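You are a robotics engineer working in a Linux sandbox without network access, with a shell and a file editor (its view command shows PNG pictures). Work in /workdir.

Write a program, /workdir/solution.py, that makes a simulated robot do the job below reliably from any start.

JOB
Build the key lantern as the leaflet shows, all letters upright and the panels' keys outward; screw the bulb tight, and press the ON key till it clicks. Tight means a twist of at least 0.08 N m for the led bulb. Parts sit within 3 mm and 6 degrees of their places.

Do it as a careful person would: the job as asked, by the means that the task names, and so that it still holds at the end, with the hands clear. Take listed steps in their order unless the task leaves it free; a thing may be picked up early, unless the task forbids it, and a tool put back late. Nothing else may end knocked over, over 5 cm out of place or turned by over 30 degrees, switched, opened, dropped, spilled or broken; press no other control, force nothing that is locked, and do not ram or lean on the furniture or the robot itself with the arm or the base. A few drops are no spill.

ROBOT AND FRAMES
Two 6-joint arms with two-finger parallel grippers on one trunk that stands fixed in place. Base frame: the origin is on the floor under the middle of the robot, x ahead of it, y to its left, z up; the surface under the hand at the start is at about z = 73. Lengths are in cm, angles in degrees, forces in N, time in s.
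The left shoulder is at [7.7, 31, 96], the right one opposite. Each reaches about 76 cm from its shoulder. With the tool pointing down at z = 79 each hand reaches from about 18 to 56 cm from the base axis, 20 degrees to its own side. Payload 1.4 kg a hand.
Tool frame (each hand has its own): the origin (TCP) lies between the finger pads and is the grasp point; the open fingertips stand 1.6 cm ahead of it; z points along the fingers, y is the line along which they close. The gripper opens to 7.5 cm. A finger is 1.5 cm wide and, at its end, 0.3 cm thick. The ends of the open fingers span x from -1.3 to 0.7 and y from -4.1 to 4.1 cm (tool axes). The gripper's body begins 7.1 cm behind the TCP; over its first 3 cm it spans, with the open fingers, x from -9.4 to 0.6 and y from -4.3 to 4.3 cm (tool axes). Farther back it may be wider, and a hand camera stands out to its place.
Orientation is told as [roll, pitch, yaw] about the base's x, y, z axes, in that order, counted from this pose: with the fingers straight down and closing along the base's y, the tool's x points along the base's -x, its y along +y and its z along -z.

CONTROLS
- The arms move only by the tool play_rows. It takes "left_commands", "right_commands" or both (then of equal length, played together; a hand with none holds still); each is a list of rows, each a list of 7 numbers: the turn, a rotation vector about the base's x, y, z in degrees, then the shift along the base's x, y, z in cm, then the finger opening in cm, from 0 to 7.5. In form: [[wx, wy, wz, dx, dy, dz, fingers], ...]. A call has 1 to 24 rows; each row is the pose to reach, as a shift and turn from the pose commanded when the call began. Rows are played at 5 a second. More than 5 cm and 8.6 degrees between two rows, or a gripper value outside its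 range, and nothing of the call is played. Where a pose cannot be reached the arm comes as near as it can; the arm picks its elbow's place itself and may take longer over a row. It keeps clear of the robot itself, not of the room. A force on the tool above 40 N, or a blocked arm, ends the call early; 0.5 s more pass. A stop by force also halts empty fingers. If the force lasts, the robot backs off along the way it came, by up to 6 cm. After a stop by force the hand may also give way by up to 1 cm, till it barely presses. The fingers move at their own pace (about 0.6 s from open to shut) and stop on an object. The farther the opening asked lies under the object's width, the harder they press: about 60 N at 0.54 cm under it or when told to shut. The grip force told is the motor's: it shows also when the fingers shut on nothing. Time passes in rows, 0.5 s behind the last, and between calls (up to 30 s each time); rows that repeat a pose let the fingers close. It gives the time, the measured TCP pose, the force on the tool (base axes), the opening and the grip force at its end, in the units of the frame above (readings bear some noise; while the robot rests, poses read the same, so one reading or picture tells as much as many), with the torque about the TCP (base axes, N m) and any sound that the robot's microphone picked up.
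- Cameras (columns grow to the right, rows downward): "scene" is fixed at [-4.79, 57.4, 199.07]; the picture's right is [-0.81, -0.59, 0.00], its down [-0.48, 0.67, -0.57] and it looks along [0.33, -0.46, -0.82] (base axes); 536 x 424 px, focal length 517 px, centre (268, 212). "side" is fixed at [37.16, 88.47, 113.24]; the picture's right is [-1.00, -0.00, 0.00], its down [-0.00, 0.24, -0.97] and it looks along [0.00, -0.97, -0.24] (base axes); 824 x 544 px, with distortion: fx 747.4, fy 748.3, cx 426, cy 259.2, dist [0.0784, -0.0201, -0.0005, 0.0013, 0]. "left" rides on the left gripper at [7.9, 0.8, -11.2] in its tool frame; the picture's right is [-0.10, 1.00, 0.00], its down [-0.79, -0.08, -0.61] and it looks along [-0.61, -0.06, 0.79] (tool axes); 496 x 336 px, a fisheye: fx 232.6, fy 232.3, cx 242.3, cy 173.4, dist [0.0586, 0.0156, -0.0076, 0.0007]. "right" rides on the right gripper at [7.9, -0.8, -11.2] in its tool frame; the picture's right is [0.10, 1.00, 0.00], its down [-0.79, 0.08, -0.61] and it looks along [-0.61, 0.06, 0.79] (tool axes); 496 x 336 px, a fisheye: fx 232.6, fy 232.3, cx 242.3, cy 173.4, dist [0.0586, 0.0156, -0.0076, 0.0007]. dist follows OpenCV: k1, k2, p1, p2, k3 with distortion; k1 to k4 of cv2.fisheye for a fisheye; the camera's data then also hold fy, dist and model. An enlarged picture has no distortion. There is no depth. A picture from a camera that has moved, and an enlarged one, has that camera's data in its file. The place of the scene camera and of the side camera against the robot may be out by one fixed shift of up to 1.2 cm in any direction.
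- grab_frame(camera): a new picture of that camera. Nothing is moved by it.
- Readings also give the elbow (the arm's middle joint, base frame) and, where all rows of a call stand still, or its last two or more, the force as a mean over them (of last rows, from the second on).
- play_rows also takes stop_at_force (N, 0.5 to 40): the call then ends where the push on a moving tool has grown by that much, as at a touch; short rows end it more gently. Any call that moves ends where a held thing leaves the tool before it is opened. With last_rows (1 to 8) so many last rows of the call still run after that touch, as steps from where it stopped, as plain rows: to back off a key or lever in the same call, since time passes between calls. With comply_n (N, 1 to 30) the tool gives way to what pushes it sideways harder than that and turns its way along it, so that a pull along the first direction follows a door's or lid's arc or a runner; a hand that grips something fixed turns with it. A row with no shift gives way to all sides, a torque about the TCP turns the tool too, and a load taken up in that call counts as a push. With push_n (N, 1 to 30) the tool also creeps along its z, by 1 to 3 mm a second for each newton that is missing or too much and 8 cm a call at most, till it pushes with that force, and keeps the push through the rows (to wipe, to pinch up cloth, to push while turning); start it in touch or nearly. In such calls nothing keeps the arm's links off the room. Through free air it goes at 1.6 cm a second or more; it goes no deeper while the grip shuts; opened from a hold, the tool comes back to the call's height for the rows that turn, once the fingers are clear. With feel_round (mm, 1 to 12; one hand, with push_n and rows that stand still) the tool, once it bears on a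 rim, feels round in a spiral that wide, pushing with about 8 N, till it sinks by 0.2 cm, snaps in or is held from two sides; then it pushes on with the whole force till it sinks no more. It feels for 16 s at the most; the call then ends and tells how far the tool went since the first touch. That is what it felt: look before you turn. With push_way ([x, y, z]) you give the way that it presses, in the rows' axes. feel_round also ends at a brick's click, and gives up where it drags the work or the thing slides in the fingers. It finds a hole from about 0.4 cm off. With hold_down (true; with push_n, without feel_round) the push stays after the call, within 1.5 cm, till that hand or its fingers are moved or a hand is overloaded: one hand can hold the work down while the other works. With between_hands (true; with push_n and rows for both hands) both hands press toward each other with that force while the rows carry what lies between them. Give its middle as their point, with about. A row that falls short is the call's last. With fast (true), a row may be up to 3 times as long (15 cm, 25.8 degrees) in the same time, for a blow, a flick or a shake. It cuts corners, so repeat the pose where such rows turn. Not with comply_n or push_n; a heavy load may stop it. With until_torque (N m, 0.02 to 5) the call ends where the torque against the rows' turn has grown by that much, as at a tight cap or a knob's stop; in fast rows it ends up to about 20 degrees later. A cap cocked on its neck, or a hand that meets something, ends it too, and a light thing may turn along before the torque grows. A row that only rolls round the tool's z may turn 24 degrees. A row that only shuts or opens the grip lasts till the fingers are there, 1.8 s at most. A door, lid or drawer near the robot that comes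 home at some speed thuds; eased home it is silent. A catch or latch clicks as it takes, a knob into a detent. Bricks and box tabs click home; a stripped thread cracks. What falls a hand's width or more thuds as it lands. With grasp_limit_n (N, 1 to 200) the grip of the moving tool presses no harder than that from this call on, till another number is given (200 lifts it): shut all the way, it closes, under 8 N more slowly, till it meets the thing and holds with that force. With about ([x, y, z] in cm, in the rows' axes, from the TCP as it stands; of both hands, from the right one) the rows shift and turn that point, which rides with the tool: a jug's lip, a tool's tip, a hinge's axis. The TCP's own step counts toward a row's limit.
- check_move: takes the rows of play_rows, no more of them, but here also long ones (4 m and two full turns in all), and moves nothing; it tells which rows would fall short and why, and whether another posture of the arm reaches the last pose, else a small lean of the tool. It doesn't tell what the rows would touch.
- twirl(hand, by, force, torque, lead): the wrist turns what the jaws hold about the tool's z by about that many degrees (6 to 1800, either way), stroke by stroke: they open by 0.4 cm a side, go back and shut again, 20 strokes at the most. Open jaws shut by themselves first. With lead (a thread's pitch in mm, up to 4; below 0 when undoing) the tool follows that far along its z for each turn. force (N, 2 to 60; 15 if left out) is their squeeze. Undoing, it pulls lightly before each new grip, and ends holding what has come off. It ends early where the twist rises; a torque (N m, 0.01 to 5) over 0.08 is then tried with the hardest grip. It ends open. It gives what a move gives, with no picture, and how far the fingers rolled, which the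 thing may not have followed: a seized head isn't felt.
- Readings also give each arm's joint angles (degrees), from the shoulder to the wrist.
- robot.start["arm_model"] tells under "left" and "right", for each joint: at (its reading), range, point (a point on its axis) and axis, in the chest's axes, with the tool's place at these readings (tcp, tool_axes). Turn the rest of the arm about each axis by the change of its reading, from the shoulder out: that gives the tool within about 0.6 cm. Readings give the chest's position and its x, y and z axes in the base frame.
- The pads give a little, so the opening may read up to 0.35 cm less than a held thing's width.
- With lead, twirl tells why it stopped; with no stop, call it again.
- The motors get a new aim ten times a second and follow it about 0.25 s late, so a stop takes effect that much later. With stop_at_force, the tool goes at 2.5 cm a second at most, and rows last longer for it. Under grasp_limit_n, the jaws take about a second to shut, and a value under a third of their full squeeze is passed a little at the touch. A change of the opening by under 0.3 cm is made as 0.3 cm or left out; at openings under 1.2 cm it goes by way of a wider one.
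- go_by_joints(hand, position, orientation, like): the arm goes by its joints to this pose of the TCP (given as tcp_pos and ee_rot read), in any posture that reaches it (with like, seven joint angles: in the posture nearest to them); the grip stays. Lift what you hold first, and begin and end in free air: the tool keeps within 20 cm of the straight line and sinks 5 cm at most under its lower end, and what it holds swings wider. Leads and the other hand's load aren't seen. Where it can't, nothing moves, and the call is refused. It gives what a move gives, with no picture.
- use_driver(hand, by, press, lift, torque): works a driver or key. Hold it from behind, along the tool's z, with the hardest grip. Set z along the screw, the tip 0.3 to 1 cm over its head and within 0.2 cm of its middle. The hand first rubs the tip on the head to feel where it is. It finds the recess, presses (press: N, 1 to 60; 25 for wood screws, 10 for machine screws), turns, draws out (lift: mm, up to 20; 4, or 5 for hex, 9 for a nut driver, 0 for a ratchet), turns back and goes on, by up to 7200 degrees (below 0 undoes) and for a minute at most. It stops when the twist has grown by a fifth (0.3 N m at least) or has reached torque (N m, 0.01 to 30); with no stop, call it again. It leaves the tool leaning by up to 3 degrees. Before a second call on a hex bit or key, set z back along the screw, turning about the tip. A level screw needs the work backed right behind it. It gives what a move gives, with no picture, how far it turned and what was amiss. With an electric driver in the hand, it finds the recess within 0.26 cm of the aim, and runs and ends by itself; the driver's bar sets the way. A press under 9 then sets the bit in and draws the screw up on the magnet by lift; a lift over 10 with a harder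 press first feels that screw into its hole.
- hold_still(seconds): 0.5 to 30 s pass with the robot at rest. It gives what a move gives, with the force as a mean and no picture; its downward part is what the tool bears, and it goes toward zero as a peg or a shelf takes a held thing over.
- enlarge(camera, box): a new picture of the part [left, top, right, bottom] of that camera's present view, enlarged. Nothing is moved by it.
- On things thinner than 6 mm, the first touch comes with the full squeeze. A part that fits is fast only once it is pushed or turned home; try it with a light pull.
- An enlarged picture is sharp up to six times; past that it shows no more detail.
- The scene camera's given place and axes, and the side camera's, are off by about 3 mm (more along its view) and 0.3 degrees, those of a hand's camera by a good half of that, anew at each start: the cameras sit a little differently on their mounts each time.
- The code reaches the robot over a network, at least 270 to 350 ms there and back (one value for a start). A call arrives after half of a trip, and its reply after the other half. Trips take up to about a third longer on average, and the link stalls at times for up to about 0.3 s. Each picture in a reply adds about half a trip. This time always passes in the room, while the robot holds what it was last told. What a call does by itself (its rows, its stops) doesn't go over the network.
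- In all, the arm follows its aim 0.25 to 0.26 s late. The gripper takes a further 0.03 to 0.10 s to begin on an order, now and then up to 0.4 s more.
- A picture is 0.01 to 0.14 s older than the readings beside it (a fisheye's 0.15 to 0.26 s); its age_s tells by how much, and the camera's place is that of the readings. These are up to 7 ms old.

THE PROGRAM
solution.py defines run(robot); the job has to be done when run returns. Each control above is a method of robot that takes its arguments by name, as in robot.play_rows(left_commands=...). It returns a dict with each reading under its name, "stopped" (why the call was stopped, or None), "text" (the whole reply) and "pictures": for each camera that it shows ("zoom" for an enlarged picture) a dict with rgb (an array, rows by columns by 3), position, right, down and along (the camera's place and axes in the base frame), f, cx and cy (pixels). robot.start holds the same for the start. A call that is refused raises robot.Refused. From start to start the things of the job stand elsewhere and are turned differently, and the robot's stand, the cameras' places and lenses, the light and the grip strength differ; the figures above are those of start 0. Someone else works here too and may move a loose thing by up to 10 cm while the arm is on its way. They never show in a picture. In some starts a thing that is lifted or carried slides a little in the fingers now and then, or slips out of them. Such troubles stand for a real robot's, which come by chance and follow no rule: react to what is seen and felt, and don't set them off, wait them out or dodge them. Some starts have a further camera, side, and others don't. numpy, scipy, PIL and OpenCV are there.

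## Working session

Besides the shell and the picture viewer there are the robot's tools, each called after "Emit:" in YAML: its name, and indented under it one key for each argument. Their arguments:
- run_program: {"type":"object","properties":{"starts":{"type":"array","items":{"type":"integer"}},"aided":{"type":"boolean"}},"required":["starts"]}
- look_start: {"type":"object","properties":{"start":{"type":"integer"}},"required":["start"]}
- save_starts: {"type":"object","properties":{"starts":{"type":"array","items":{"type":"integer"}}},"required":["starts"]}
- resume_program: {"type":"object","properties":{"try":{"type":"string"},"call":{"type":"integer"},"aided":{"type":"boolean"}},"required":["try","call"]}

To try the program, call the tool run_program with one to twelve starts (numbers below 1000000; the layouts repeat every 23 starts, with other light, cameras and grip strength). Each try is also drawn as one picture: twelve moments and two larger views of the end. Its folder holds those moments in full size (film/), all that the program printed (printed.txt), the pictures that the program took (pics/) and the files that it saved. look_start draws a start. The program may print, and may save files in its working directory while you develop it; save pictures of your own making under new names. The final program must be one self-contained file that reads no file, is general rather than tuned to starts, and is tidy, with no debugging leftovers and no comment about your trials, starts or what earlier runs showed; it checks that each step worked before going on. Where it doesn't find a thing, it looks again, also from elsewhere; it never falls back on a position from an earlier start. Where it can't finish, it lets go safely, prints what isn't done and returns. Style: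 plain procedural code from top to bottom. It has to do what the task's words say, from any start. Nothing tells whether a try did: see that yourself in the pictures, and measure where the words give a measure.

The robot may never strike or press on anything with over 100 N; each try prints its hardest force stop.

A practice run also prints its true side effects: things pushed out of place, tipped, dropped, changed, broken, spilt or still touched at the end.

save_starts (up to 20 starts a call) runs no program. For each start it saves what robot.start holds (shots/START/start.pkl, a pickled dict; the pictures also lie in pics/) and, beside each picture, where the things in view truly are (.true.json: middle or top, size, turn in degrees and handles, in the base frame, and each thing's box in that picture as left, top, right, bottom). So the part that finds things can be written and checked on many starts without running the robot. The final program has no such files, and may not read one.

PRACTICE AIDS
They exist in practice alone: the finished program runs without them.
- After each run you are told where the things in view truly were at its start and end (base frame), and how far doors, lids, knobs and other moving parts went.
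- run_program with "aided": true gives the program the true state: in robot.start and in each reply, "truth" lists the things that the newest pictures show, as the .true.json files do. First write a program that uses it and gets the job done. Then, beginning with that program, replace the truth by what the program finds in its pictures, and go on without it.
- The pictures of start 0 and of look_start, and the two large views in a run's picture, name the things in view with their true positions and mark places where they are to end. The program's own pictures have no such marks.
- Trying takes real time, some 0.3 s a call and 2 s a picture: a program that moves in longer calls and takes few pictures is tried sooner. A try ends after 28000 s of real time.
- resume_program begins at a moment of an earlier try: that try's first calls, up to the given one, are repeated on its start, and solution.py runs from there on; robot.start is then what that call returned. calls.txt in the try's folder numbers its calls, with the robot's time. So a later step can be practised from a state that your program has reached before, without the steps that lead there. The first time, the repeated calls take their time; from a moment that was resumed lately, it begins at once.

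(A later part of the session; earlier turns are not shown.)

```bash
cd /workdir; cat src/80*
```

```text
# ---------------------------------------------------------------- choosing grips and places

def pinches(name, width, points, spins, tilts, depths, gaps, force, leans=(np.eye(4),), beside=()):
    """Tool poses on a thing. Its points lie at a depth along the fingers, which tilt about their closing line.

    A hand may also come leaning against such a pose, and the thing then turns into line as it is taken.
    """
    poses = products(points, turn(z=spins), turn(y=-np.asarray(tilts)), DOWN, shift(z=-np.asarray(depths)))
    costs = np.resize(8 * (np.asarray(depths) - depths[0]), len(poses))
    balls, own = hand_balls(width + 0.3), scene_of([(shift(), item) for item in (*SHAPES[name]["bounds"], *beside)])
    free = clearance(carry(poses, balls[:, :3]), balls[:, 3], own) > (-1 if name == "bulb" else 0.1)
    return SimpleNamespace(width=width, force=force, poses=poses[free], costs=costs[free], gaps=gaps, leans=np.array(leans))


FLIPS = turn(x=[0, 180])
GRIPS = {
    "plinth": pinches("plinth", 2.6, shift(z=1.55), range(0, 360, 20), (0, 10, 20), (1.1,), (0.9,), 200),
    "keycap": pinches("keycap", 1.75, shift(z=0.7) @ np.r_[QUARTERS, turn(x=(90, -90))], (0,), range(-176, 180, 8), (1.1, 1.35),
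                      (0.7, 0.4), 30, products(turn(x=range(-21, 22, 7)), turn(z=range(-28, 29, 7)))),
    "bulb": pinches("bulb", 3.5, products(turn(z=range(0, 360, 15)), turn(x=(0, -20, 20, -40, 40))), (0,), range(-138, 140, 12),
                    (0.4, 0.9), (0.9, 0.5), 25),
    "tube": pinches("tube", 5.0, products(FLIPS, shift(z=(2.6, 1))), range(0, 360, 15), range(-30, 130, 10), (0,), (1.1, 0.6), 25,
                    turn(z=(0, -12, 12, -22, 22))),
    "post": pinches("post 1", 1.8, shift(z=(9.7, 8.9)), range(0, 360, 90), range(-96, 97, 6), (0.3, 1.0), (0.8,), 50,
                    turn(x=(0, -4, 4, -8, 8))),
    "panel": pinches("panel 1", 0.41, shift((-2, -1, 0, 1, 2), 0, 9.9), (0, 180), range(-10, 66, 5), (0.6,), (0.8,), 50,
                     turn(x=(0, -3, 3, -6, 6, -9, 9)), [(x, 0, 6, 0.9, 0.9, 6.2, 0) for x in (-5, 5)]),
    "frame": pinches("frame", 2.7, products(QUARTERS, shift((-1.5, 0, 1.5), 4.95, 0.7)), (0, 180), range(-14, 50, 7), (1.15, 1.4),
                     (0.8, 0.5), 200),
    "roof": pinches("roof", 1.8, shift(z=2.05), range(0, 360, 15), range(-16, 50, 8), (0.8, 1.1), (0.8,), 50)}
GRIPS["panel"].costs += (3 * np.abs(carry(GRIPS["panel"].poses, [(0, 0, 0.6)])[:, 0, 0])
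                         + 0.015 * (tilt_of(GRIPS["panel"].poses @ DOWN) - 30) ** 2)
GRIPS["post"].costs += 20 * (GRIPS["post"].poses[:, 2, 0] > 0.55)
PRESSES = products(shift(z=0.7), QUARTERS, turn(y=range(-20, 21, 5)), DOWN, shift(z=-1.1))  # upright grips on the keycap



def rescues(points, tilts, depths, leans, offsets, openings):
    """Grips for a fallen thing, with the fingertips a depth past some points.

    The open hand may lean about a point's x axis and stand off to one side. The thing turns into line as it is taken.
    """
    poses = products(QUARTERS[::2], turn(y=tilts), DOWN)
    tips = carry(poses, [(0.7, 0, 1.6), (-0.5, 0, 1.6), (-1.3, 0, 0.7)])[..., 2].min(1)
    poses = products(shift(z=-np.asarray(depths)), shift(z=-tips) @ poses)
    costs = 0.5 * np.abs(leans)[:, None] + 0.25 * tilt_of(poses @ DOWN) + np.repeat(25 * (depths[0] - np.array(depths)), 2 * len(tilts))
    tools = products(points, turn(x=leans) @ shift(y=offsets), poses)
    return SimpleNamespace(tools=tools, poses=products(points, turn(x=0 * leans), poses), costs=np.resize(costs, len(tools)),
                           openings=np.resize(np.repeat(openings, len(poses)), len(tools)))


LEANS = np.array([0, 10, -10, 17, -17, 24, -24, 31, -31])
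SCOOPS = np.clip(-LEANS / 7, -3.15, 3.15)  # the lower finger then goes just under a panel's edge, and raises it
RESCUES = {"post": rescues(products(shift(z=np.arange(1.2, 11, 1.45)), QUARTERS, turn(y=90)), range(-45, 46, 15), (0.8, 0.45, 0.15),
                           LEANS, 0, 3.2 + np.abs(LEANS) / 40),
           "panel": rescues(np.concatenate([shift(z=5.5) @ turn(y=side) @ shift(np.linspace(-3.4, 3.4, 5), 0, half)
                                            for side, half in ((0, 5.5), (90, 4.55), (180, 5.5), (270, 4.55))]),
                            range(-40, 41, 20), (0.85,), LEANS, SCOOPS, np.maximum(2 * np.abs(SCOOPS) + 1.2, 2))}

# How high the hand waits over a thing, and lifts it; and from how high the thing is lowered into its place.
RISES = {"plinth": (2.5, 2.5), "keycap": (2.5, 2.5), "bulb": (4, 3), "tube": (6, 8), "post": (5.3, 3.2),
         "panel": (3.8, 13.2), "frame": (2.5, 2.5), "roof": (2.5, 2.5)}

# Where the parts sit on the plinth.
SEATS = {"keycap": shift(*SWITCH, 0.5)[None], "bulb": products(shift(z=5.8), turn(z=range(0, 360, 20))),
         "tube": products(shift(z=4), turn(z=range(0, 360, 20)), FLIPS), "post": products(QUARTERS, shift(-5, -5)),
         "panel": products(QUARTERS, shift(y=-5)), "frame": products(shift(z=11.2), QUARTERS),
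         "roof": products(shift(z=12.4), QUARTERS)}


def stops(name, rest, spins=np.eye(4), drawback=0, angles=()):
    """The poses, some leaning by angles, in which a thing can be let go on a level top to settle into one of its rests."""
    angles, rests, points = np.r_[0, np.repeat(angles, 4)], products(rest, spins), skin(SHAPES[name]["bounds"])
    axes = np.resize(QUARTERS, (len(angles), 4, 4))
    poses, settled = products(axes @ turn(x=angles) @ inverse(axes), rests), np.tile(rests, (len(angles), 1, 1))
    poses[:, 2, 3] += carry(settled, points)[..., 2].min(1) - carry(poses, points)[..., 2].min(1)
    return SimpleNamespace(poses=poses, settled=settled, costs=np.repeat(0.5 * angles, len(rests)), drawback=drawback)


STOPS = {"keycap": [stops("keycap", RESTS["keycap"][0][rest], QUARTERS, drawback, (20, 32))
                    for rest, drawback in ((0, 0), (1, 90), (3, 180))],
         "tube": [stops("tube", RESTS["tube"][0][rest], products(FLIPS, HEADINGS), 10 * rest, (18,)) for rest in (0, 3)],
         "bulb": [stops("bulb", RESTS["bulb"][0][0], HEADINGS)], "panel": [stops("panel 1", shift())],
         **{name: [stops(name, RESTS[name][0][0])] for name in ("frame", "roof")}}


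def efforts(hand, tools, rise, opening=None, scene=None, along=False):
    """How hard it is for an arm to have its tool at each pose and a rise above it, or behind it along the fingers."""
    costs = np.full(tools.shape[:-2], np.inf)
    likely = tools[..., 2, 2] < 0.4 if along else (tools[..., 2, 2] < -0.05) & (np.abs(tools[..., 2, 1]) < 0.56)
    tools = tools[likely]
    (low, margin), (high, other) = reach(hand, tools), reach(hand, backed(tools, rise, along))
    margin = np.minimum(margin, other)
    found = np.where(margin > 2, 50 * np.exp(-np.abs(margin) / 7) + 0.15 * tilt_of(tools @ DOWN), np.inf)
    for joints in (low, high) if scene else ():
        possible = np.isfinite(found)
        if possible.any():
            centres, radii = arm_balls(hand, joints[possible], opening)
            room = clearance(centres, radii * 1.12, scene, 1.5)
            found[possible] += np.where(room > 0.05, 25 * np.exp(-np.abs(room) / 0.4), np.inf)
    costs[likely] = found + 20 * np.abs(tools[:, 2, 1]) * (not along)
    return costs


def takings(name, hand, scene):
    """For each grip, the least cost of taking a thing where it is, and the tool's pose on it and opening for that."""
    grips, rise, costs, ways = GRIPS[kind(name)], RISES[kind(name)][0], [], []
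    for lean, gap in itertools.product(grips.leans, grips.gaps):
        angle = norm(turn_of(lean))
        opening = min(grips.width + 2 * gap + 1.3 * np.sin(np.radians(angle)), 7.5)
        effort = efforts(hand, where(name) @ grips.poses @ lean, rise, opening, scene)
        costs.append(effort + 6 * angle ** 0.6 + 2 * max(abs(yaw_of(lean)) - 15, 0) + 30 * (grips.gaps[0] - gap))
        ways.append((lean, opening))
    leans, openings = (np.array(column)[np.argmin(costs, 0)] for column in zip(*ways))
    return np.min(costs, 0) + grips.costs, grips.poses @ leans, openings


def settings(name, hand, poses, held, rise, scene=None):
    """The costs of letting go of a thing at each pose, held by each grip."""
    grips = GRIPS[kind(name)]
    return efforts(hand, poses[:, None] @ held, rise, grips.width + 2 * grips.gaps[-1], scene)


def regrips(name, hand, goals, scene):
    """The costs of changing a panel's grip and then setting it at each goal, by the side of the hand and the new grip."""
    grips = GRIPS["panel"]
    costs = 12 + grips.costs + settings(name, hand, goals, grips.poses, RISES["panel"][1], scene)
    return np.array([np.where(side * grips.poses[:, 1, 1] > 0, costs, np.inf) for side in (-1, 1)])


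def finishings(name, hand, goals, held, scene=None):
    """The costs of bringing a thing into each goal, held by each grip."""
    costs = settings(name, hand, goals, held, RISES[kind(name)][1], scene)
    if name in PANELS:
        costs = np.minimum(costs, regrips(name, hand, goals, scene).min(-1)[1 * (held[:, 1, 1] > 0)].T)
    return costs


def on_table(points, inset):
    """Whether points lie among the places where things have stood, so that the table is sure to be there."""
    corners = [carry(where(name), skin(SHAPES[name]["bounds"][:1])) for name in SUPPORTS]
    corners += [[middle_of(name) for name in things()], world.notes.get("table", np.zeros((0, 3)))]
    outline = ConvexHull(np.concatenate(corners)[:, :2])
    world.notes["table"] = np.concatenate(corners)[outline.vertices]
    return (points[..., :2] @ outline.equations[:, :2].T + outline.equations[:, 2] < -inset).all(-1)


def free_places(name, poses, gap):
    """Sets resting poses down on what is under them, and tells which are level there and clear of all else."""
    points = carry(poses, skin(SHAPES[name]["bounds"]))
    heights = ground(points + unit(points - points.mean(1, keepdims=True)) * 0.8, name)
    points[..., 2] += heights.max(1, keepdims=True)
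    others = scene_of([(where(other), bounds) for other in things() if other != name for bounds in SHAPES[other]["bounds"][other in SUPPORTS[1:]:]])
    free = (clearance(points, 0.0, others) > gap) & (np.ptp(heights, axis=1) == 0) & on_table(points.mean(1), min(size_of(name), 5))
    return shift(z=heights.max(1)) @ poses, free


def leavings(ways, held):
    """The cost of each way to let go of a thing, held by each grip, as far as a level top alone decides."""
    tools, balls = ways.poses[:, None] @ held, LINK_BALLS[3]
    clear = (tools[..., 2, :3] @ balls[:, :3].T + tools[..., 2, 3:] > 1.25 * balls[:, 3]).all(-1)
    level = (tools[..., 2, 2] < 0) & (np.abs(tools[..., 2, 1]) < 0.56)
    costs = ways.drawback + ways.costs[:, None] + 0.3 * tilt_of(tools @ DOWN) + 100 * np.abs(tools[..., 2, 1])
    return np.where(clear & level, costs, np.inf)


def stopovers(name, ways, hand, held, count=20000):
    """Free poses in which a hand with some grips can let go of a thing, those it then settles into, costs and drawbacks."""
    places = shift(*random.uniform((26, -55), (62, 45), (3000, 2)).T) @ turn(z=random.uniform(0, 360, 3000))
    places = places[free_places(name, places @ ways.settled[0], 1.5)[1], :2, 3]
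    places = shift(*(np.resize(places, (count, 2)) + random.normal(size=(count, 2))).T) @ turn(z=random.uniform(0, 360, count))
    costs = leavings(ways, held)
    pairs = np.argsort(costs, None)[:max(np.isfinite(costs).sum(), 1)]
    way, grip = np.unravel_index(random.choice(pairs, count), costs.shape)
    effort = efforts(hand, shift(z=TABLE) @ places @ ways.poses[way] @ held[grip], 3)
    some = np.argsort(effort + ways.costs[way] + random.uniform(0, 60, count))[:1500]
    settled, free = free_places(name, places[some] @ ways.settled[way[some]], 1.5)
    settled, way = settled[free][:250], way[some][free][:250]
    return settled @ inverse(ways.settled[way]) @ ways.poses[way], settled, ways.costs[way], np.full(len(way), ways.drawback)


def prospects(name, held):
    """For each grip, the cost of the best way to let go of a thing."""
    return np.min([leavings(ways, held).min(0) for ways in STOPS[kind(name)]], 0)


def detours(name, goals, scene, starts):
    """Stopovers for a thing, and for each start (a hand, grips and their costs) the costs of going to a goal by them."""
    grips, (above, rise) = GRIPS[kind(name)], RISES[kind(name)]
    found = [stopovers(name, ways, hand, held) for ways in STOPS[kind(name)] for hand, held, _ in starts if len(held)]
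    poses, settled, leaning, drawbacks = map(np.concatenate, zip(*found))
    entries = [settings(name, hand, poses, held, above, scene) + costs + leaning[:, None] for hand, held, costs in starts]
    some = np.argsort(np.concatenate(entries, 1).min(1, initial=np.inf) + drawbacks + random.uniform(0, 60, len(poses)))[:200]
    poses, settled, held = poses[some], settled[some], grips.poses[random.permutation(len(grips.poses))[:300]]
    take = np.array([settings(name, hand, settled, held, above, scene) for hand in HANDS])
    finish = np.array([settings(name, hand, goals, held, rise, scene).min(0) for hand in HANDS])
    onward = (take + np.minimum(finish, 110 + prospects(name, held))[:, None]).min((0, 2))
    onward += 25 + 0.4 * np.sort(np.minimum(take, 100))[..., :25].mean((0, 2))
    return poses, settled, [entry[some] + onward[:, None] for entry in entries]


def taking(hand, tool, held, opening, askew=False, along=False):
    """A plan: the tool's pose on a thing before and after the fingers shut, and whether it comes along the fingers.

    A thing that is taken askew needs another grip before it goes into its seat.
    """
    return SimpleNamespace(hand=hand, tool=tool, held=held, opening=opening, askew=askew, along=along)


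def failures(tools):
    """A cost for tool poses like those that have just been tried in vain."""
    return sum(20 * (norm((tools - tried)[..., :3, :3], axis=(-2, -1)) < 0.4) for tried in world.notes["tried"])


def plan_rescue(name, goals):
    """How to take a post or panel that lies anyhow, if may be with the hand that is to pass it to the finishing one."""
    grips, scene, costs = RESCUES[kind(name)], obstacles(None, [name]), []
    tools = where(name) @ grips.tools
    raising = tools[:, 2, 3] > (where(name) @ grips.poses)[:, 2, 3] - 0.4
    for hand in HANDS:
        onward = min(finishings(name, OTHER[hand], goals, GRIPS[kind(name)].poses, scene).min(), 60)
        effort = np.full(len(tools), np.inf)
        for opening in np.unique(grips.openings):
            some = raising & (grips.openings == opening)
            effort[some] = efforts(hand, shift(z=0.2) @ tools[some], 4, opening, scene, True)
        costs.append(effort + efforts(hand, shift(z=1) @ tools, 5, along=True) / 2 + grips.costs + failures(tools) + onward / 4)
    if not np.isfinite(np.min(costs)):
        raise Trouble(f"no hand can get at the {name}")
    side, best = np.unravel_index(np.argmin(costs), np.shape(costs))
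    report("rescue", name, None, (HANDS[side], round(np.min(costs)), round(grips.costs[best]), round(tilt_of(tools[best] @ DOWN)), grips.openings[best], grips.poses[best, :3, 3]))
    return taking(HANDS[side], grips.tools[best], grips.poses[best], grips.openings[best], True, True)


def plan_pick(name, goals, direct=True):
    """How to take a thing so as to bring it to a goal most easily, maybe by stopovers."""
    scene, held = obstacles(None, [name]), GRIPS[kind(name)].poses
    costs, tools, openings = map(np.array, zip(*[takings(name, hand, scene) for hand in HANDS]))
    costs += failures(where(name) @ tools)
    totals = np.full(costs.shape, np.inf)
    for side, hand in enumerate(HANDS * direct):
        some = np.argsort(costs[side] + finishings(name, hand, goals, held).min(0))[:200]
        totals[side, some] = costs[side, some] + finishings(name, hand, goals, held[some], scene).min(0)
    if totals.min() > 70 and np.isfinite(costs).any() and name in LOOSE:
        ranks = costs + np.minimum(prospects(name, held), 500) + random.uniform(0, 60, costs.shape)
        able = [np.argsort(row)[:min(np.isfinite(row).sum(), 50)] for row in ranks]
        starts = [(hand, held[able[side]], costs[side, able[side]]) for side, hand in enumerate(HANDS)]
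        for side, table in enumerate(detours(name, goals, scene, starts)[2]):
            totals[side, able[side]] = np.minimum(totals[side, able[side]], table.min(0, initial=np.inf))
    if name in RACKED and (world.parents[name] is None or np.isinf(totals.min())):
        return plan_rescue(name, goals)
    if np.isinf(totals.min()):
        raise Trouble(f"no way to bring the {name} to its place")
    side, best = np.unravel_index(totals.argmin(), totals.shape)
    report("plan", name, None, (HANDS[side], round(totals.min()), round(costs[side, best]), round(tilt_of(where(name) @ tools[side, best] @ DOWN))))
    leaning = norm(turn_of(inverse(held[best]) @ tools[side, best])) > 12 or 12 < tilt_of(where(name)) % 90 < 78
    return taking(HANDS[side], tools[side, best], held[best], openings[side, best], name == "keycap" and leaning)


def meeting(hand, name, tools, costs, opening):
    """Where a hand should hold a thing in the air for the other to come to one of some poses on it, and to which."""
    other, scene, held = OTHER[hand], obstacles(None, [name]), inverse(world.poses[name])
    back = np.array([(0, 0, 0), (0, 0, -2), (0, 0, -4.5)])
    balls, others = hand_balls(3), hand_balls(opening)
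    spaces = norm(carry(held @ shift(*back.T), balls[:, :3]).reshape(-1, 1, 3) - carry(tools, others[:, :3])[:, None], axis=-1)
    spaces = (spaces - np.tile(balls[:, 3], len(back))[:, None] - others[:, 3]).min((1, 2))
    costs = costs + np.where(spaces > 1, 60 * np.exp(-np.abs(spaces) / 1.5), np.inf)
    some = np.argsort(costs)[:200]
    poses = shift(*random.uniform((28, -18, 90), (48, 18, 106), (8000, 3)).T) @ turn(*Rotation.random(8000, random).as_rotvec(True).T)
    poses = poses @ shift(z=-5.5)
    first = efforts(hand, poses @ held, 5, along=True)
    first[clearance(carry(poses, skin(SHAPES[name]["bounds"])), 0.0, scene) < 3.5] = np.inf
    poses = poses[np.argsort(first + random.uniform(0, 15, len(first)))[:300]]
    totals = efforts(hand, poses @ held, 5, 3, scene, True)[:, None] + efforts(other, poses[:, None] @ tools[some], 5, along=True)
    rows, columns = np.unravel_index(np.argsort(totals + costs[some], None)[:400], totals.shape)
    poses, some = poses[rows], some[columns]
    totals = efforts(hand, poses @ held, 5, 3, scene, True) + efforts(other, poses @ tools[some], 5, opening, scene, True) + costs[some]
    (giving, sizes), (getting, radii) = (arm_balls(each, reach(each, poses @ grip)[0], 3) for each, grip in ((hand, held), (other, tools[some])))
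    apart = norm(giving[:, sizes > 2, None] - getting[:, None, radii > 2], axis=-1) - sizes[sizes > 2, None] - radii[radii > 2]
    totals += np.where(apart.min((1, 2)) > 3, 0, np.inf)
    report("meeting", name, None, [totals.min(), costs[some[totals.argmin()]], spaces[some[totals.argmin()]], *(poses[totals.argmin()] @ shift(z=5.5))[:3, 3]])
    if np.isinf(totals.min()):
        raise Trouble(f"the hands cannot meet at the {name}")
    return poses[totals.argmin()] @ held, some[totals.argmin()]


def least_pairing(costs, allowed):
    """The pairing of parts (rows) with seats (columns) that costs least, for each table of costs."""
    orders = np.array([order for order in itertools.permutations(range(4)) if allowed[range(4), order].all()])
    totals = np.minimum(costs, 300)[..., range(4), orders].sum(-1)
    return orders[totals.argmin(-1)], totals.min(-1)


def seats_allowed(names):
    """Any post fits any corner. Cream panels go on the switch's side and the back, and red ones on the sides."""
    return np.array([[names is POSTS or (name in world.notes["red"]) == bool(seat % 2) for seat in range(4)] for name in names])


def direct_costs(names, plinths, scene=None):
    """The cost of bringing each of some like parts to each seat in one move, by pose of the plinth."""
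    seats, held = SEATS[kind(names[0])], GRIPS[kind(names[0])].poses
    seats, least = seats[::len(seats) // 5 + 1], np.inf
    for hand in HANDS:
        starts = np.array([takings(name, hand, obstacles(None, [name]))[0] for name in names])
        able = random.permutation(np.flatnonzero(starts.min(0) < 70))[:400 if len(plinths) == 1 else 40 * len(names) + 20]
        ends = finishings(names[0], hand, products(plinths, seats), held[able], scene)
        ends = ends.reshape(len(plinths), 1, len(seats), -1)
        least = np.minimum(least, (starts[:, None, able] + ends).min(-1, initial=np.inf))
    return least


def building_costs(plinths, scene):
    """How hard the rest of the job is with the plinth at each pose."""
    total = least_pairing(direct_costs(POSTS, plinths), seats_allowed(POSTS))[1]
    total = total + least_pairing(direct_costs(PANELS, plinths, scene), seats_allowed(PANELS))[1]
    for name in ("keycap", "tube", "frame", "roof"):
        upright = GRIPS[name].poses[tilt_of(GRIPS[name].poses @ DOWN) < 42]
        upright = upright[random.permutation(len(upright))[:80]]
        ends = np.min([settings(name, hand, plinths @ SEATS[name][0], upright, RISES[name][1]).min(1) for hand in HANDS], 0)
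        total = total + np.minimum(np.minimum(direct_costs([name], plinths).min((1, 2)), ends + 30), 300)
    turning = [np.sort(efforts(hand, plinths[:, None] @ SEATS["bulb"] @ DOWN, 3))[:, 4:9].mean(1) for hand in HANDS]
    pressing = [efforts(hand, plinths[:, None] @ SEATS["keycap"] @ PRESSES, 2.5).min(1) for hand in HANDS]
    return total + np.minimum(np.min(turning, 0), 300) + np.minimum(np.min(pressing, 0), 300)


def building_site():
    """Where the plinth should stand for the arms to reach every seat."""
    now, scene = where("plinth"), obstacles(None, ["plinth"])
    loose = scene_of([(where(name), bounds) for name in things() if name not in STANDING for bounds in SHAPES[name]["bounds"]])
    starts = {hand: takings("plinth", hand, scene)[0] for hand in HANDS}
    best, spread = now, np.array([8, 9, 200])
    for count, racks in ((260, None), (50, obstacles(None, ["plinth", *LOOSE, *POSTS]))):
        x, y, yaw = random.normal(size=(20 * count, 3)).T * spread[:, None]
        poses = shift(best[0, 3] + x, best[1, 3] + y) @ turn(z=yaw_of(best) + yaw) @ RESTS["plinth"][0][0]
        poses, free = free_places("plinth", poses, 1.0)
        poses = np.r_[[now, best], poses[free & (poses[:, 2, 3] < now[2, 3] + 0.5)][:count]]
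        moving = np.min([(starts[hand] + settings("plinth", hand, poses, GRIPS["plinth"].poses, 2.5)).min(1) for hand in HANDS], 0)
        crowding = 25 * np.exp(-clearance(carry(poses, skin(SHAPES["plinth"]["bounds"][:1])), 0.0, loose, 8.0) / 2)
        costs = building_costs(poses, racks) + crowding + (moving + 15) * (norm(poses - now, axis=(1, 2)) > 0)
        best, spread = poses[costs.argmin()], np.array([1.5, 1.5, 8])
    report("site", None, None, [*best[:2, 3], yaw_of(best), costs.min(), costs[0]])
    return best
```

```bash
cd /workdir; cat src/90*
```

```text
# ---------------------------------------------------------------- taking and putting

# For each part: the height over its seat at which it first meets something, the height under which it is
# surely guided, and the force that pushes it home.
FITS = {"keycap": (0.5, 0.25, 2), "bulb": (0.5, 0.3, 2), "tube": (0.8, 0.4, 5), "post": (2.0, 1.55, 6),
        "panel": (12.35, 10.8, 3), "frame": (1.15, 0.6, 6), "roof": (0.7, 0.35, 3)}
THREAD, PITCH = 0.9, 0.3  # how far the bulb screws down, and how far in one turn


def glance(hand, name):
    """Measures a thing that stands still, and those round it, from where the hand is. Returns the quality."""
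    view = photograph(hand, middle_of(name), size_of(name) + 3)
    review(view, name)
    quality = refit(view, name, 0.4, 0.05)
    if name == "keycap":
        read_letters(view)
    return quality


def gripping(hand, name):
    width = GRIPS[kind(name)].width
    return max(width - 0.5, 0.2) < world.arms[hand].width < width + 0.3


def check_hold(hand, name):
    """Measures how a thing sits in the fingers, where it may slide. Tells whether it and the plinth were made out."""
    if not gripping(hand, name):
        raise Trouble(f"the {name} is not in the fingers")
    view = photograph(hand, (middle_of(name) + where(name)[:3, 3]) / 2, size_of(name) + 5)
    utmost = (0.4, 15, 0.5) if kind(name) in ("keycap", "post", "panel") else 15  # the pads keep flat sides in line
    quality = refit(view, name, (0.2, 0.8, 0.3), (0.08, 0.01, 0.08), where(hand), utmost)
    return "plinth" in review(view) and quality > 0.45


def foot_of(name):
    """Points round the lowest part of a thing."""
    points = carry(where(name), skin(np.array(SHAPES[name]["bounds"]) + (0, 0, 0, 0.1, 0.1, 0.1, 0)))
    return points[points[:, 2] < points[:, 2].min() + 1.5]


def foot_doubt(name):
    """How unsure the place of a thing's foot over the plinth is, and the level direction in which it is surest."""
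    moves = (adjoint(shift(*-foot_of(name).mean(0))) @ (sensitivity(name) - sensitivity("plinth")))[3:5]
    doubts, ways = np.linalg.eigh(moves @ world.covariance @ moves.T)
    return np.sqrt(doubts[1]), np.r_[ways[:, 0], 0]


def second_look(hand, name):
    """Measures with the other hand's camera how a thing hangs over the plinth. Tells whether the plinth is in its place."""
    other, found = OTHER[hand], True
    angle, length = (8, 0.1) if name == "bulb" else ((1, 5, 2), (0.4, 0.05, 0.4))
    loosen(name, angle, length, where(hand))
    check_hold(hand, name)
    for look in range(3):
        doubt, way = foot_doubt(name)
        report("doubt", name, None, [doubt, *way[:2]])
        if look and doubt < 0.1 or not found:
            break
        target = (middle_of(name) + foot_of(name).mean(0)) / 2
        try:
            go_and_view(other, target, 19 + size_of(name), np.outer((1, -1), way) + (0, 0, 0.7), foot_of(name))
        except Trouble:
            break
        view = photograph(other, target, 7 + size_of(name))
        found, before = "plinth" in review(view), snapshot()
        swings = where(hand) @ shift(z=0.5) @ turn(y=range(-45, 46, 15)) @ shift(z=-0.5) @ world.poses[name]
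        quality, evidence = match(view, [name])
        near = snapshot() if quality > 0.5 else before
        restore(before)
        result = recognise(view, name, swings, angle, length, hand)
        report("swings", name, view, [quality, evidence, *result])
        if result[0] < 0.55 or result[1] < 1.1 * evidence + 1.5:
            restore(near)
        report("second", name, view, [*(world.poses[name] @ inverse(before[0][name]))[:3, 3], *turn_of(world.poses[name] @ inverse(before[0][name]))])
    park(other)
    return found


def tool_for(name, pose):
    """The tool's pose that has a held thing at a pose."""
    return pose @ inverse(world.poses[name])


def go_to(hand, tool, opening=None):
    joints, margin = reach(hand, tool)
    if margin < 0:
        raise Trouble(f"the {hand} arm cannot reach")
    if not children(OTHER[hand]):
        park(OTHER[hand])
    travel(hand, joints, opening)


def close_on(name, plan, force):
    """Closes the fingers on a thing, which turns into line with them."""
    hand = plan.hand
    fingers(hand, 0, force)
    off = inverse(where(name) @ plan.tool) @ where(hand)
    report("closed", name, None, [world.arms[hand].width, *off[:3, 3], *turn_of(off)])
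    if not gripping(hand, name):
        fingers(hand, plan.opening)
        lift(hand, RISES[kind(name)][0], plan.along)
        raise Trouble(f"the fingers missed the {name}")
    if world.parents[name] not in HANDS:
        world.notes["origin"] = world.parents[name], world.poses[name]
    world.notes.update(askew=plan.askew, tried=[])
    held = plan.held @ shift(off[0, 3], 0, off[2, 3]) @ turn(y=turn_of(off)[1])
    assume(name, hand, inverse(held), (0.7, 2, 1.5), (0.15, 0.05, 0.15), where(hand))


def grip(name, plan, force):
    """Comes to a thing as planned and grips it."""
    hand, above = plan.hand, RISES[kind(name)][0]
    world.notes["tried"].append(where(name) @ plan.tool)
    go_to(hand, backed(where(name) @ plan.tool, above, plan.along), plan.opening)
    look_round(hand, name)
    for height in (0.6 * above, 0):
        before, shown = where(name), in_sight(hand, carry(where(name), skin(SHAPES[name]["bounds"])), skip=[name]).mean() > 0.4
        if glance(hand, name) < 0.5 and shown or name != "bulb" and norm(turn_of(inverse(before) @ where(name))[:2 + (name != "tube")]) > 8:
            raise Trouble(f"the {name} is not as it was")
        settle(hand, backed(where(name) @ plan.tool, height, plan.along))
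    if norm((where(name) @ plan.tool - where(hand))[:3, 3]) > 0.9:
        lift(hand, above, plan.along)
        raise Trouble(f"the {hand} hand does not get to the {name}")
    close_on(name, plan, force)


def take(name, plan):
    """Grips a thing as planned and lifts it, out of its seat if it is in one."""
    above, rise = RISES[kind(name)]
    if world.parents[name] == "plinth":
        above = max(above, rise - misfit(name, SEATS[kind(name)][0])[2, 3])
    grip(name, plan, GRIPS[kind(name)].force)
    lift(plan.hand, above + 2 * plan.along)
    check_hold(plan.hand, name)


def let_go(hand, name, parent, pose, angle, length):
    """Opens the fingers and lifts the hand off a thing, which settles into about a pose on a parent."""
    grips = GRIPS[kind(name)]
    fingers(hand, grips.width + 2 * grips.gaps[-1])
    assume(name, parent, pose, angle, length)
    lift(hand, RISES[kind(name)][0])


def lower(hand, name, pose):
    """Brings a held thing down until it stands at a pose."""
    go_to(hand, tool_for(name, shift(z=RISES[kind(name)][0]) @ pose))
    look_round(hand, name)
    check_hold(hand, name)
    settle(hand, tool_for(name, shift(z=0.7) @ pose))
    straight(hand, tool_for(name, shift(z=-0.15) @ pose), 0.3)


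def put_down(hand, name, pose, settled, parent=None):
    """Sets a held thing down and looks how it has come to rest."""
    lower(hand, name, where(parent) @ pose)
    let_go(hand, name, parent, settled, (0.1, 0.1, 2) if name == "plinth" else 4, (0.3, 0.3, 0.05))
    examine(name)


def regrip(hand, name, held):
    """Stands a panel on the table, lets the loosened fingers turn to another grip while they steady it, and lifts it."""
    poses, turning = stopovers(name, STOPS["panel"][0], hand, held[None])[0], between(inverse(world.poses[name]), held, np.linspace(0, 1, 4))
    costs = settings(name, hand, poses, turning, RISES["panel"][0], obstacles(None, [name])).sum(1)
    if not np.isfinite(costs).any():
        raise Trouble(f"no place to change the grip on the {name}")
    pose = poses[costs.argmin()]
    report("regrip", name, None, [*pose[:3, 3], yaw_of(pose), costs.min(), *tilt_of(turning[[0, -1]] @ DOWN)])
    lower(hand, name, pose)
    fingers(hand, 1.3)
    assume(name, None, shift(*where(name)[:2, 3], pose[2, 3]) @ turn(z=yaw_of(where(name))), 1, 0.2)
    straight(hand, where(name) @ held)
    close_on(name, taking(hand, held, held, 2), GRIPS["panel"].force)
    lift(hand, RISES["panel"][0])
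    check_hold(hand, name)


def show(hand, name):
    """Holds a post or panel before the other hand's camera, until it is clear which way round it is."""
    other, sides = OTHER[hand], [(0, -1, 0)] if name in PANELS else square(1.4, 0)
    for _ in range(4):
        tools = camera_tools(other, (0, 0, 5.5), 24, np.array(sides), 0.25, 300)
        eyes = (tools @ world.poses[CAMERAS[other]])[:, :3, 3]
        blocked = unit(eyes - (0, 0, 5.5)) @ inverse(world.poses[name])[:3, 2] < -0.3
        tool, best = meeting(hand, name, tools, np.where(blocked, np.inf, 0), 7.5)
        go_to(hand, tool)
        go_to(other, where(name) @ tools[best], 7.5)
        view, saved = photograph(other, middle_of(name), size_of(name) + 3), snapshot()
        quality, evidence, lead = recognise(view, name, where(name) @ LIKENESSES[kind(name)], 4, 0.4, hand)
        report("show", name, view, [quality, evidence, lead])
        if quality < 0.55:
            restore(saved)
        elif lead > 4:
            return
    raise Trouble(f"cannot make out how the {name} is held")


def hand_over(hand, name, goals):
    """Passes a post or panel to the other hand, in a grip that takes it to a goal, or else in one to pass it back."""
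    other, grips, spares = OTHER[hand], GRIPS[kind(name)], RESCUES[kind(name)]
    show(hand, name)
    straight_on = np.flatnonzero(norm(spares.tools - spares.poses, axis=(1, 2)) < 0.01)
    held, opening = np.r_[grips.poses, spares.poses[straight_on]], grips.width + 2.2
    costs = grips.costs + finishings(name, other, goals, grips.poses, obstacles(None, [name])).min(0)
    tool, best = meeting(hand, name, held, np.r_[costs, 120 + spares.costs[straight_on]], opening)
    go_to(hand, tool)
    check_hold(hand, name)
    grip(name, taking(other, held[best], held[best], opening, best >= len(costs), True), grips.force)
    fingers(hand, opening)
    lift(hand, 4.5, True)
    park(hand)
    check_hold(other, name)


def misfit(name, seat):
    """A thing's pose against a seat, in the plinth's axes about the seat."""
    centre = shift(*seat[:3, 3])
    return inverse(where("plinth") @ centre) @ where(name) @ inverse(seat) @ centre


def offsets(name, seat):
    """How far the lowest points of a thing lie from their places in a seat, in the plinth's axes."""
    points = skin(SHAPES[name]["bounds"])
    points = points[carry(seat, points)[:, 2] < carry(seat, points)[:, 2].min() + 0.1]
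    return carry(inverse(where("plinth")) @ where(name), points) - carry(seat, points)


def seat_of(name, seats):
    """The seat that a thing sits in, if any."""
    for seat in seats if known(name) and world.parents[name] == "plinth" else ():
        off, angles = offsets(name, seat), turn_of(misfit(name, seat))
        if name in ("bulb", "tube"):
            off, angles = misfit(name, seat)[None, :3, 3], tilt_of(misfit(name, seat))
            off[:, 2] -= np.clip(off[:, 2], -THREAD * (name == "bulb"), 0)
        if norm(off.mean(0)[:2]) < 0.45 and np.abs(off[:, 2]).max() < 0.33 and norm(angles) < 5 + 10 * (name == "bulb"):
            return seat
    return None


def note(tag, name, seat):
    m = offsets(name, seat)
    report(tag, name, None, [*m.mean(0)[:2], m[:, 2].max(), *turn_of(misfit(name, seat))])


def bear(hand, name, seat, heights, down, aside=(0, 0)):
    """Leads a held thing through heights over its seat, while it pushes down and aside. Returns the height it has."""
    poses = where("plinth") @ shift(z=heights) @ seat
    path, margin = reach(hand, tool_for(name, poses))
    if margin.min() < 0:
        raise Trouble(f"the {hand} arm cannot reach")
    forces = np.c_[np.broadcast_to(aside, (len(path), 2)), -np.broadcast_to(down, len(path))] @ where("plinth")[:3, :3].T
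    pushes = [give(hand, path[-1], force, poses[-1][:3, 3]) for force in forces]
    play(hand, aims_for(hand, path) + bearing(hand, path[-1]) + pushes)
    if not gripping(hand, name):
        raise Trouble(f"the {name} is not in the fingers")
    return offsets(name, seat)[:, 2].max()


def enter(hand, name, seat, stray):
    """Brings a held thing from above into the mouth of its seat, aiming a little astray. Tells whether it got in."""
    first, guided, _ = FITS[kind(name)]
    aim = shift(*random.normal(size=2) * stray) @ seat
    for height in (0.8, 0.5):
        if not check_hold(hand, name) and not stray:
            return False
        settle(hand, tool_for(name, where("plinth") @ shift(z=first + height) @ aim), 0.12)
    note("hover", name, seat)
    heights = np.r_[np.linspace(first + 0.35, guided - 0.2, 5 + int(4 * (first - guided))), np.full(3, guided - 0.2)]
    height = bear(hand, name, aim, heights, np.r_[np.zeros(len(heights) - 4), 0.3, 0.7, 1, 1])
    note("landed", name, seat)
    for tries in range(3):
        renew_slack(hand, np.full(6, 6))
        check_hold(hand, name)
        off = offsets(name, seat)
        note("seen", name, seat)
        if height < guided - 0.2 or off[:, 2].max() < guided:
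            return norm(off[:, :2], axis=1).max() < 0.8
        if tries == 2 or height > guided + 1.1 or name == "bulb":
            return False
        nudges = np.outer((0.4, 0.7, 1, 1.3, 1.6, 1.8, 1, 0, 0), -unit(off.mean(0)[:2]))
        height = bear(hand, name, seat, np.full(len(nudges), guided - 0.2), 1.0, nudges)
        note("nudged", name, seat)


def sink(hand, name, seat):
    """Pushes a held thing down its seat, rocking it where it sticks. Tells whether it got home."""
    force, height, sticking = FITS[kind(name)][2], offsets(name, seat)[:, 2].max(), 0
    while sticking < 3:
        goal, turns = max(height - 2.8, 0), np.linspace(0, 4 * np.pi, 17)
        if sticking:
            height = bear(hand, name, seat, np.full(17, goal), force, 1.2 * np.sin(turns / 4)[:, None] * np.c_[np.cos(turns), np.sin(turns)])
        else:
            heights = np.r_[np.linspace(height, goal, 2 + int(1.5 * height - 1.5 * goal)), np.full(4 * (goal == 0), goal)]
            height = bear(hand, name, seat, heights, np.where(heights > 0, 0.7, force))
        note("sunk", name, seat)
        if goal == 0 and height < 0.3:
            relax(hand)
            return height > -0.55
        sticking = sticking + 1 if height > goal + 1 or goal == 0 else 0
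    return False


def insert(hand, name, seat):
    """Lowers a held thing into a seat, pushes it home and lets go."""
    go_to(hand, tool_for(name, where("plinth") @ shift(z=RISES[kind(name)][1]) @ seat))
    lowest = None
    for attempt in range(6):
        if (attempt % 2 or attempt == 0 and name in PANELS or name == "bulb") and not second_look(hand, name):
            if lowest is not None:  # the thing has caught in its seat, and the plinth hangs on it
                straight(hand, lowest, 0.5)
                let_go(hand, name, "plinth", seat, 0.7, 0.08)
            raise Trouble("the plinth is not as it was")
        try:
            if enter(hand, name, seat, 0.03 * attempt) and sink(hand, name, seat):
                return let_go(hand, name, "plinth", seat, 0.7, 0.08)
        finally:
            if name in children(hand) and gripping(hand, name):
                height = offsets(name, seat)[:, 2].min()
                lowest = where(hand) if height < FITS[kind(name)][1] + 0.1 else None
                lift(hand, max(RISES[kind(name)][1] - height, 0))
    raise Trouble(f"the {name} does not go into its place")


def deliver(hand, name, seats, direct):
    """Takes a held thing into the easiest of some seats, or on the way there to a stopover or the other hand."""
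    held, goals, scene = inverse(world.poses[name])[None], where("plinth") @ seats, obstacles(None, [name])
    costs = finishings(name, hand, goals, held, scene)[:, 0] + (0 if direct and not world.notes["askew"] else np.inf)
    report("onward", name, None, costs.min().round())
    if name in RACKED and np.isinf(costs.min()):
        return hand_over(hand, name, goals)
    for _ in range((costs.min() > 60 and name in LOOSE) * (1 + 3 * np.isinf(costs.min()))):
        poses, settled, (totals,) = detours(name, goals, scene, [(hand, held, 0)])
        if totals.min(initial=np.inf) < costs.min():
            report("stopover", name, None, [*poses[totals.argmin(), :3, 3], totals.min()])
            return put_down(hand, name, poses[totals.argmin()], settled[totals.argmin()])
    if not np.isfinite(costs.min()):
        raise Trouble(f"the {hand} hand finds no place for the {name}")
    if name in PANELS:
        changes = regrips(name, hand, goals, scene)[int(held[0, 1, 1] > 0), costs.argmin()]
        if np.isclose(changes.min(), costs.min()):
            regrip(hand, name, GRIPS["panel"].poses[changes.argmin()])
    insert(hand, name, seats[costs.argmin()])


def move(name, seats, direct=True):
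    """Moves a thing once: into a seat, or to a stopover on the way there. Returns the hand that did it."""
    if world.parents[name] not in HANDS:
        take(name, plan_pick(name, where("plinth") @ seats, direct))
    hand = world.parents[name]
    deliver(hand, name, seats, direct)
    return hand


def put_back(hand, name):
    """Sets a held thing down where it was taken."""
    parent, pose = world.notes["origin"]
    put_down(hand, name, pose, pose, parent)


# ---------------------------------------------------------------- the snap and the screw

def press_key():
    """Grips the ON key from above where the arm is stiffest, and presses it harder and harder until it clicks."""
    tools, scene, options = where("keycap") @ PRESSES, obstacles(None, ["keycap"]), []
    for hand in HANDS:
        for held, joints, cost in zip(PRESSES, reach(hand, tools)[0], efforts(hand, tools, 2.5, 3.15, scene)):
            sag = give(hand, joints, np.array([0, 0, 1]), middle_of("keycap"))
            options.append((cost + 5 * sag ** 2 @ STIFFNESS, taking(hand, held, held, 3.15)))
    plan = min(options, key=lambda option: option[0])[1]
    report("press", None, None, (plan.hand, round(tilt_of(plan.tool @ DOWN))))
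    grip("keycap", plan, 200)
    world.notes["heard"] = ""
    turns, seat = np.linspace(0, 4 * np.pi, 13), inverse(where("plinth")) @ where("keycap")
    for force in (12, 18, 23, 27, 0, 15, 22, 28):
        bear(plan.hand, "keycap", seat, np.zeros(13), np.r_[np.linspace(max(force - 6, 0), force, 4), np.full(9, force)],
             1.5 * np.sin(turns / 4)[:, None] * np.c_[np.cos(turns), np.sin(turns)])
        clicked = "snap" in world.notes["heard"] or "click" in world.notes["heard"]
        report("pressed", None, None, (force, clicked, world.notes["reply"][plan.hand + "_force"], world.notes["reply"]["stopped"]))
        if clicked:
            break
    relax(plan.hand)
    let_go(plan.hand, "keycap", "plinth", seat @ shift(z=-0.05), 0.7, 0.1)
    glance(plan.hand, "keycap")
    note("pressed", "keycap", SEATS["keycap"][0])
    if not clicked:
        raise Trouble("the ON key has not clicked")


def turning_tools(height, angles):
    """Upright grips on the bulb, turned clockwise by some angles and down its thread."""
    return where("plinth") @ SEATS["bulb"][0] @ shift(z=height - PITCH * (angles - angles[0]) / 360) @ turn(z=-angles) @ DOWN @ shift(z=-0.3)


def longest_stroke():
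    """The hand that can turn the bulb farthest in one go, and the angles of that stroke."""
    angles, scene, strokes = np.arange(0, 720, 8), obstacles(None, ["bulb"]), []
    for hand in HANDS:
        tools = np.concatenate([turning_tools(-THREAD, angles[[index]]) for index in range(len(angles))])
        easy = efforts(hand, tools, 4, 5.2, scene) < 25
        strokes += [(hand, angles[first:first + np.argmin(np.r_[easy[first:first + 24], False])]) for first in range(45)]
    hand, angles = max(strokes, key=lambda stroke: len(stroke[1]))
    if len(angles) < 6:
        raise Trouble("no hand can turn the bulb")
    return hand, angles


def twist(hand, height, angles):
    """Turns the gripped bulb. Returns the torque at the end, or infinity where a torque stopped the turn."""
    path = reach(hand, turning_tools(height, angles))[0]
    aims = aims_for(hand, np.r_[path[1:], path[-1:], path[-1:]]) + give(hand, path[-1], np.array([0, 0, -2]), where(hand)[:3, 3])
    return np.inf if play(hand, aims, until_torque=0.25) else world.notes["reply"][f"{hand}_torque"][2]


def screw_bulb():
    """Screws the bulb down stroke by stroke, until it is low and resists a further turn."""
    hand, angles = longest_stroke()
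    go_to(hand, turning_tools(3.5, angles)[0], 5.2)
    heights = []
    for _ in range(2500 // (angles[-1] - angles[0])):
        loosen("plinth", (0, 0, 1), (0.1, 0.1, 0))
        loosen("bulb", 0.2, (0.03, 0.03, 0.15))
        if glance(hand, "bulb") < 0.5 or seat_of("bulb", SEATS["bulb"]) is None:
            raise Trouble("the bulb is not in its socket")
        heights.append(misfit("bulb", SEATS["bulb"][0])[2, 3])
        if len(heights) * (angles[-1] - angles[0]) > 900 and heights[-1] > -0.15:
            break
        settle(hand, turning_tools(heights[-1], angles)[0])
        fingers(hand, 0, 16)
        if not gripping(hand, "bulb"):
            break
        torque = twist(hand, heights[-1], angles[:-1])
        got = np.interp(yaw_of(turning_tools(0, angles)[0] @ inverse(where(hand))) % 360, (0, 300, 360), (0, 300, 0)) + angles[0]
        further = twist(hand, heights[-1] - PITCH * (got - angles[0]) / 360, got + np.array([0, 4, 8, 10])) if torque > 0.12 else 0
        report("stroke", "bulb", None, [heights[-1], got - angles[0], torque, further])
        fingers(hand, 5.2)
        back = angles[angles <= got][::-1]
        drive(hand, reach(hand, shift(z=0.3) @ np.concatenate([turning_tools(heights[-1], back[[index]]) for index in range(len(back))]))[0])
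        if further > 0.17 and heights[-1] - PITCH * (got - angles[0]) / 360 < 0.3 - THREAD:
            lift(hand, 4)
            return
    fingers(hand, 5.2)
    lift(hand, 4)
    raise Trouble("the bulb is not tight")
```

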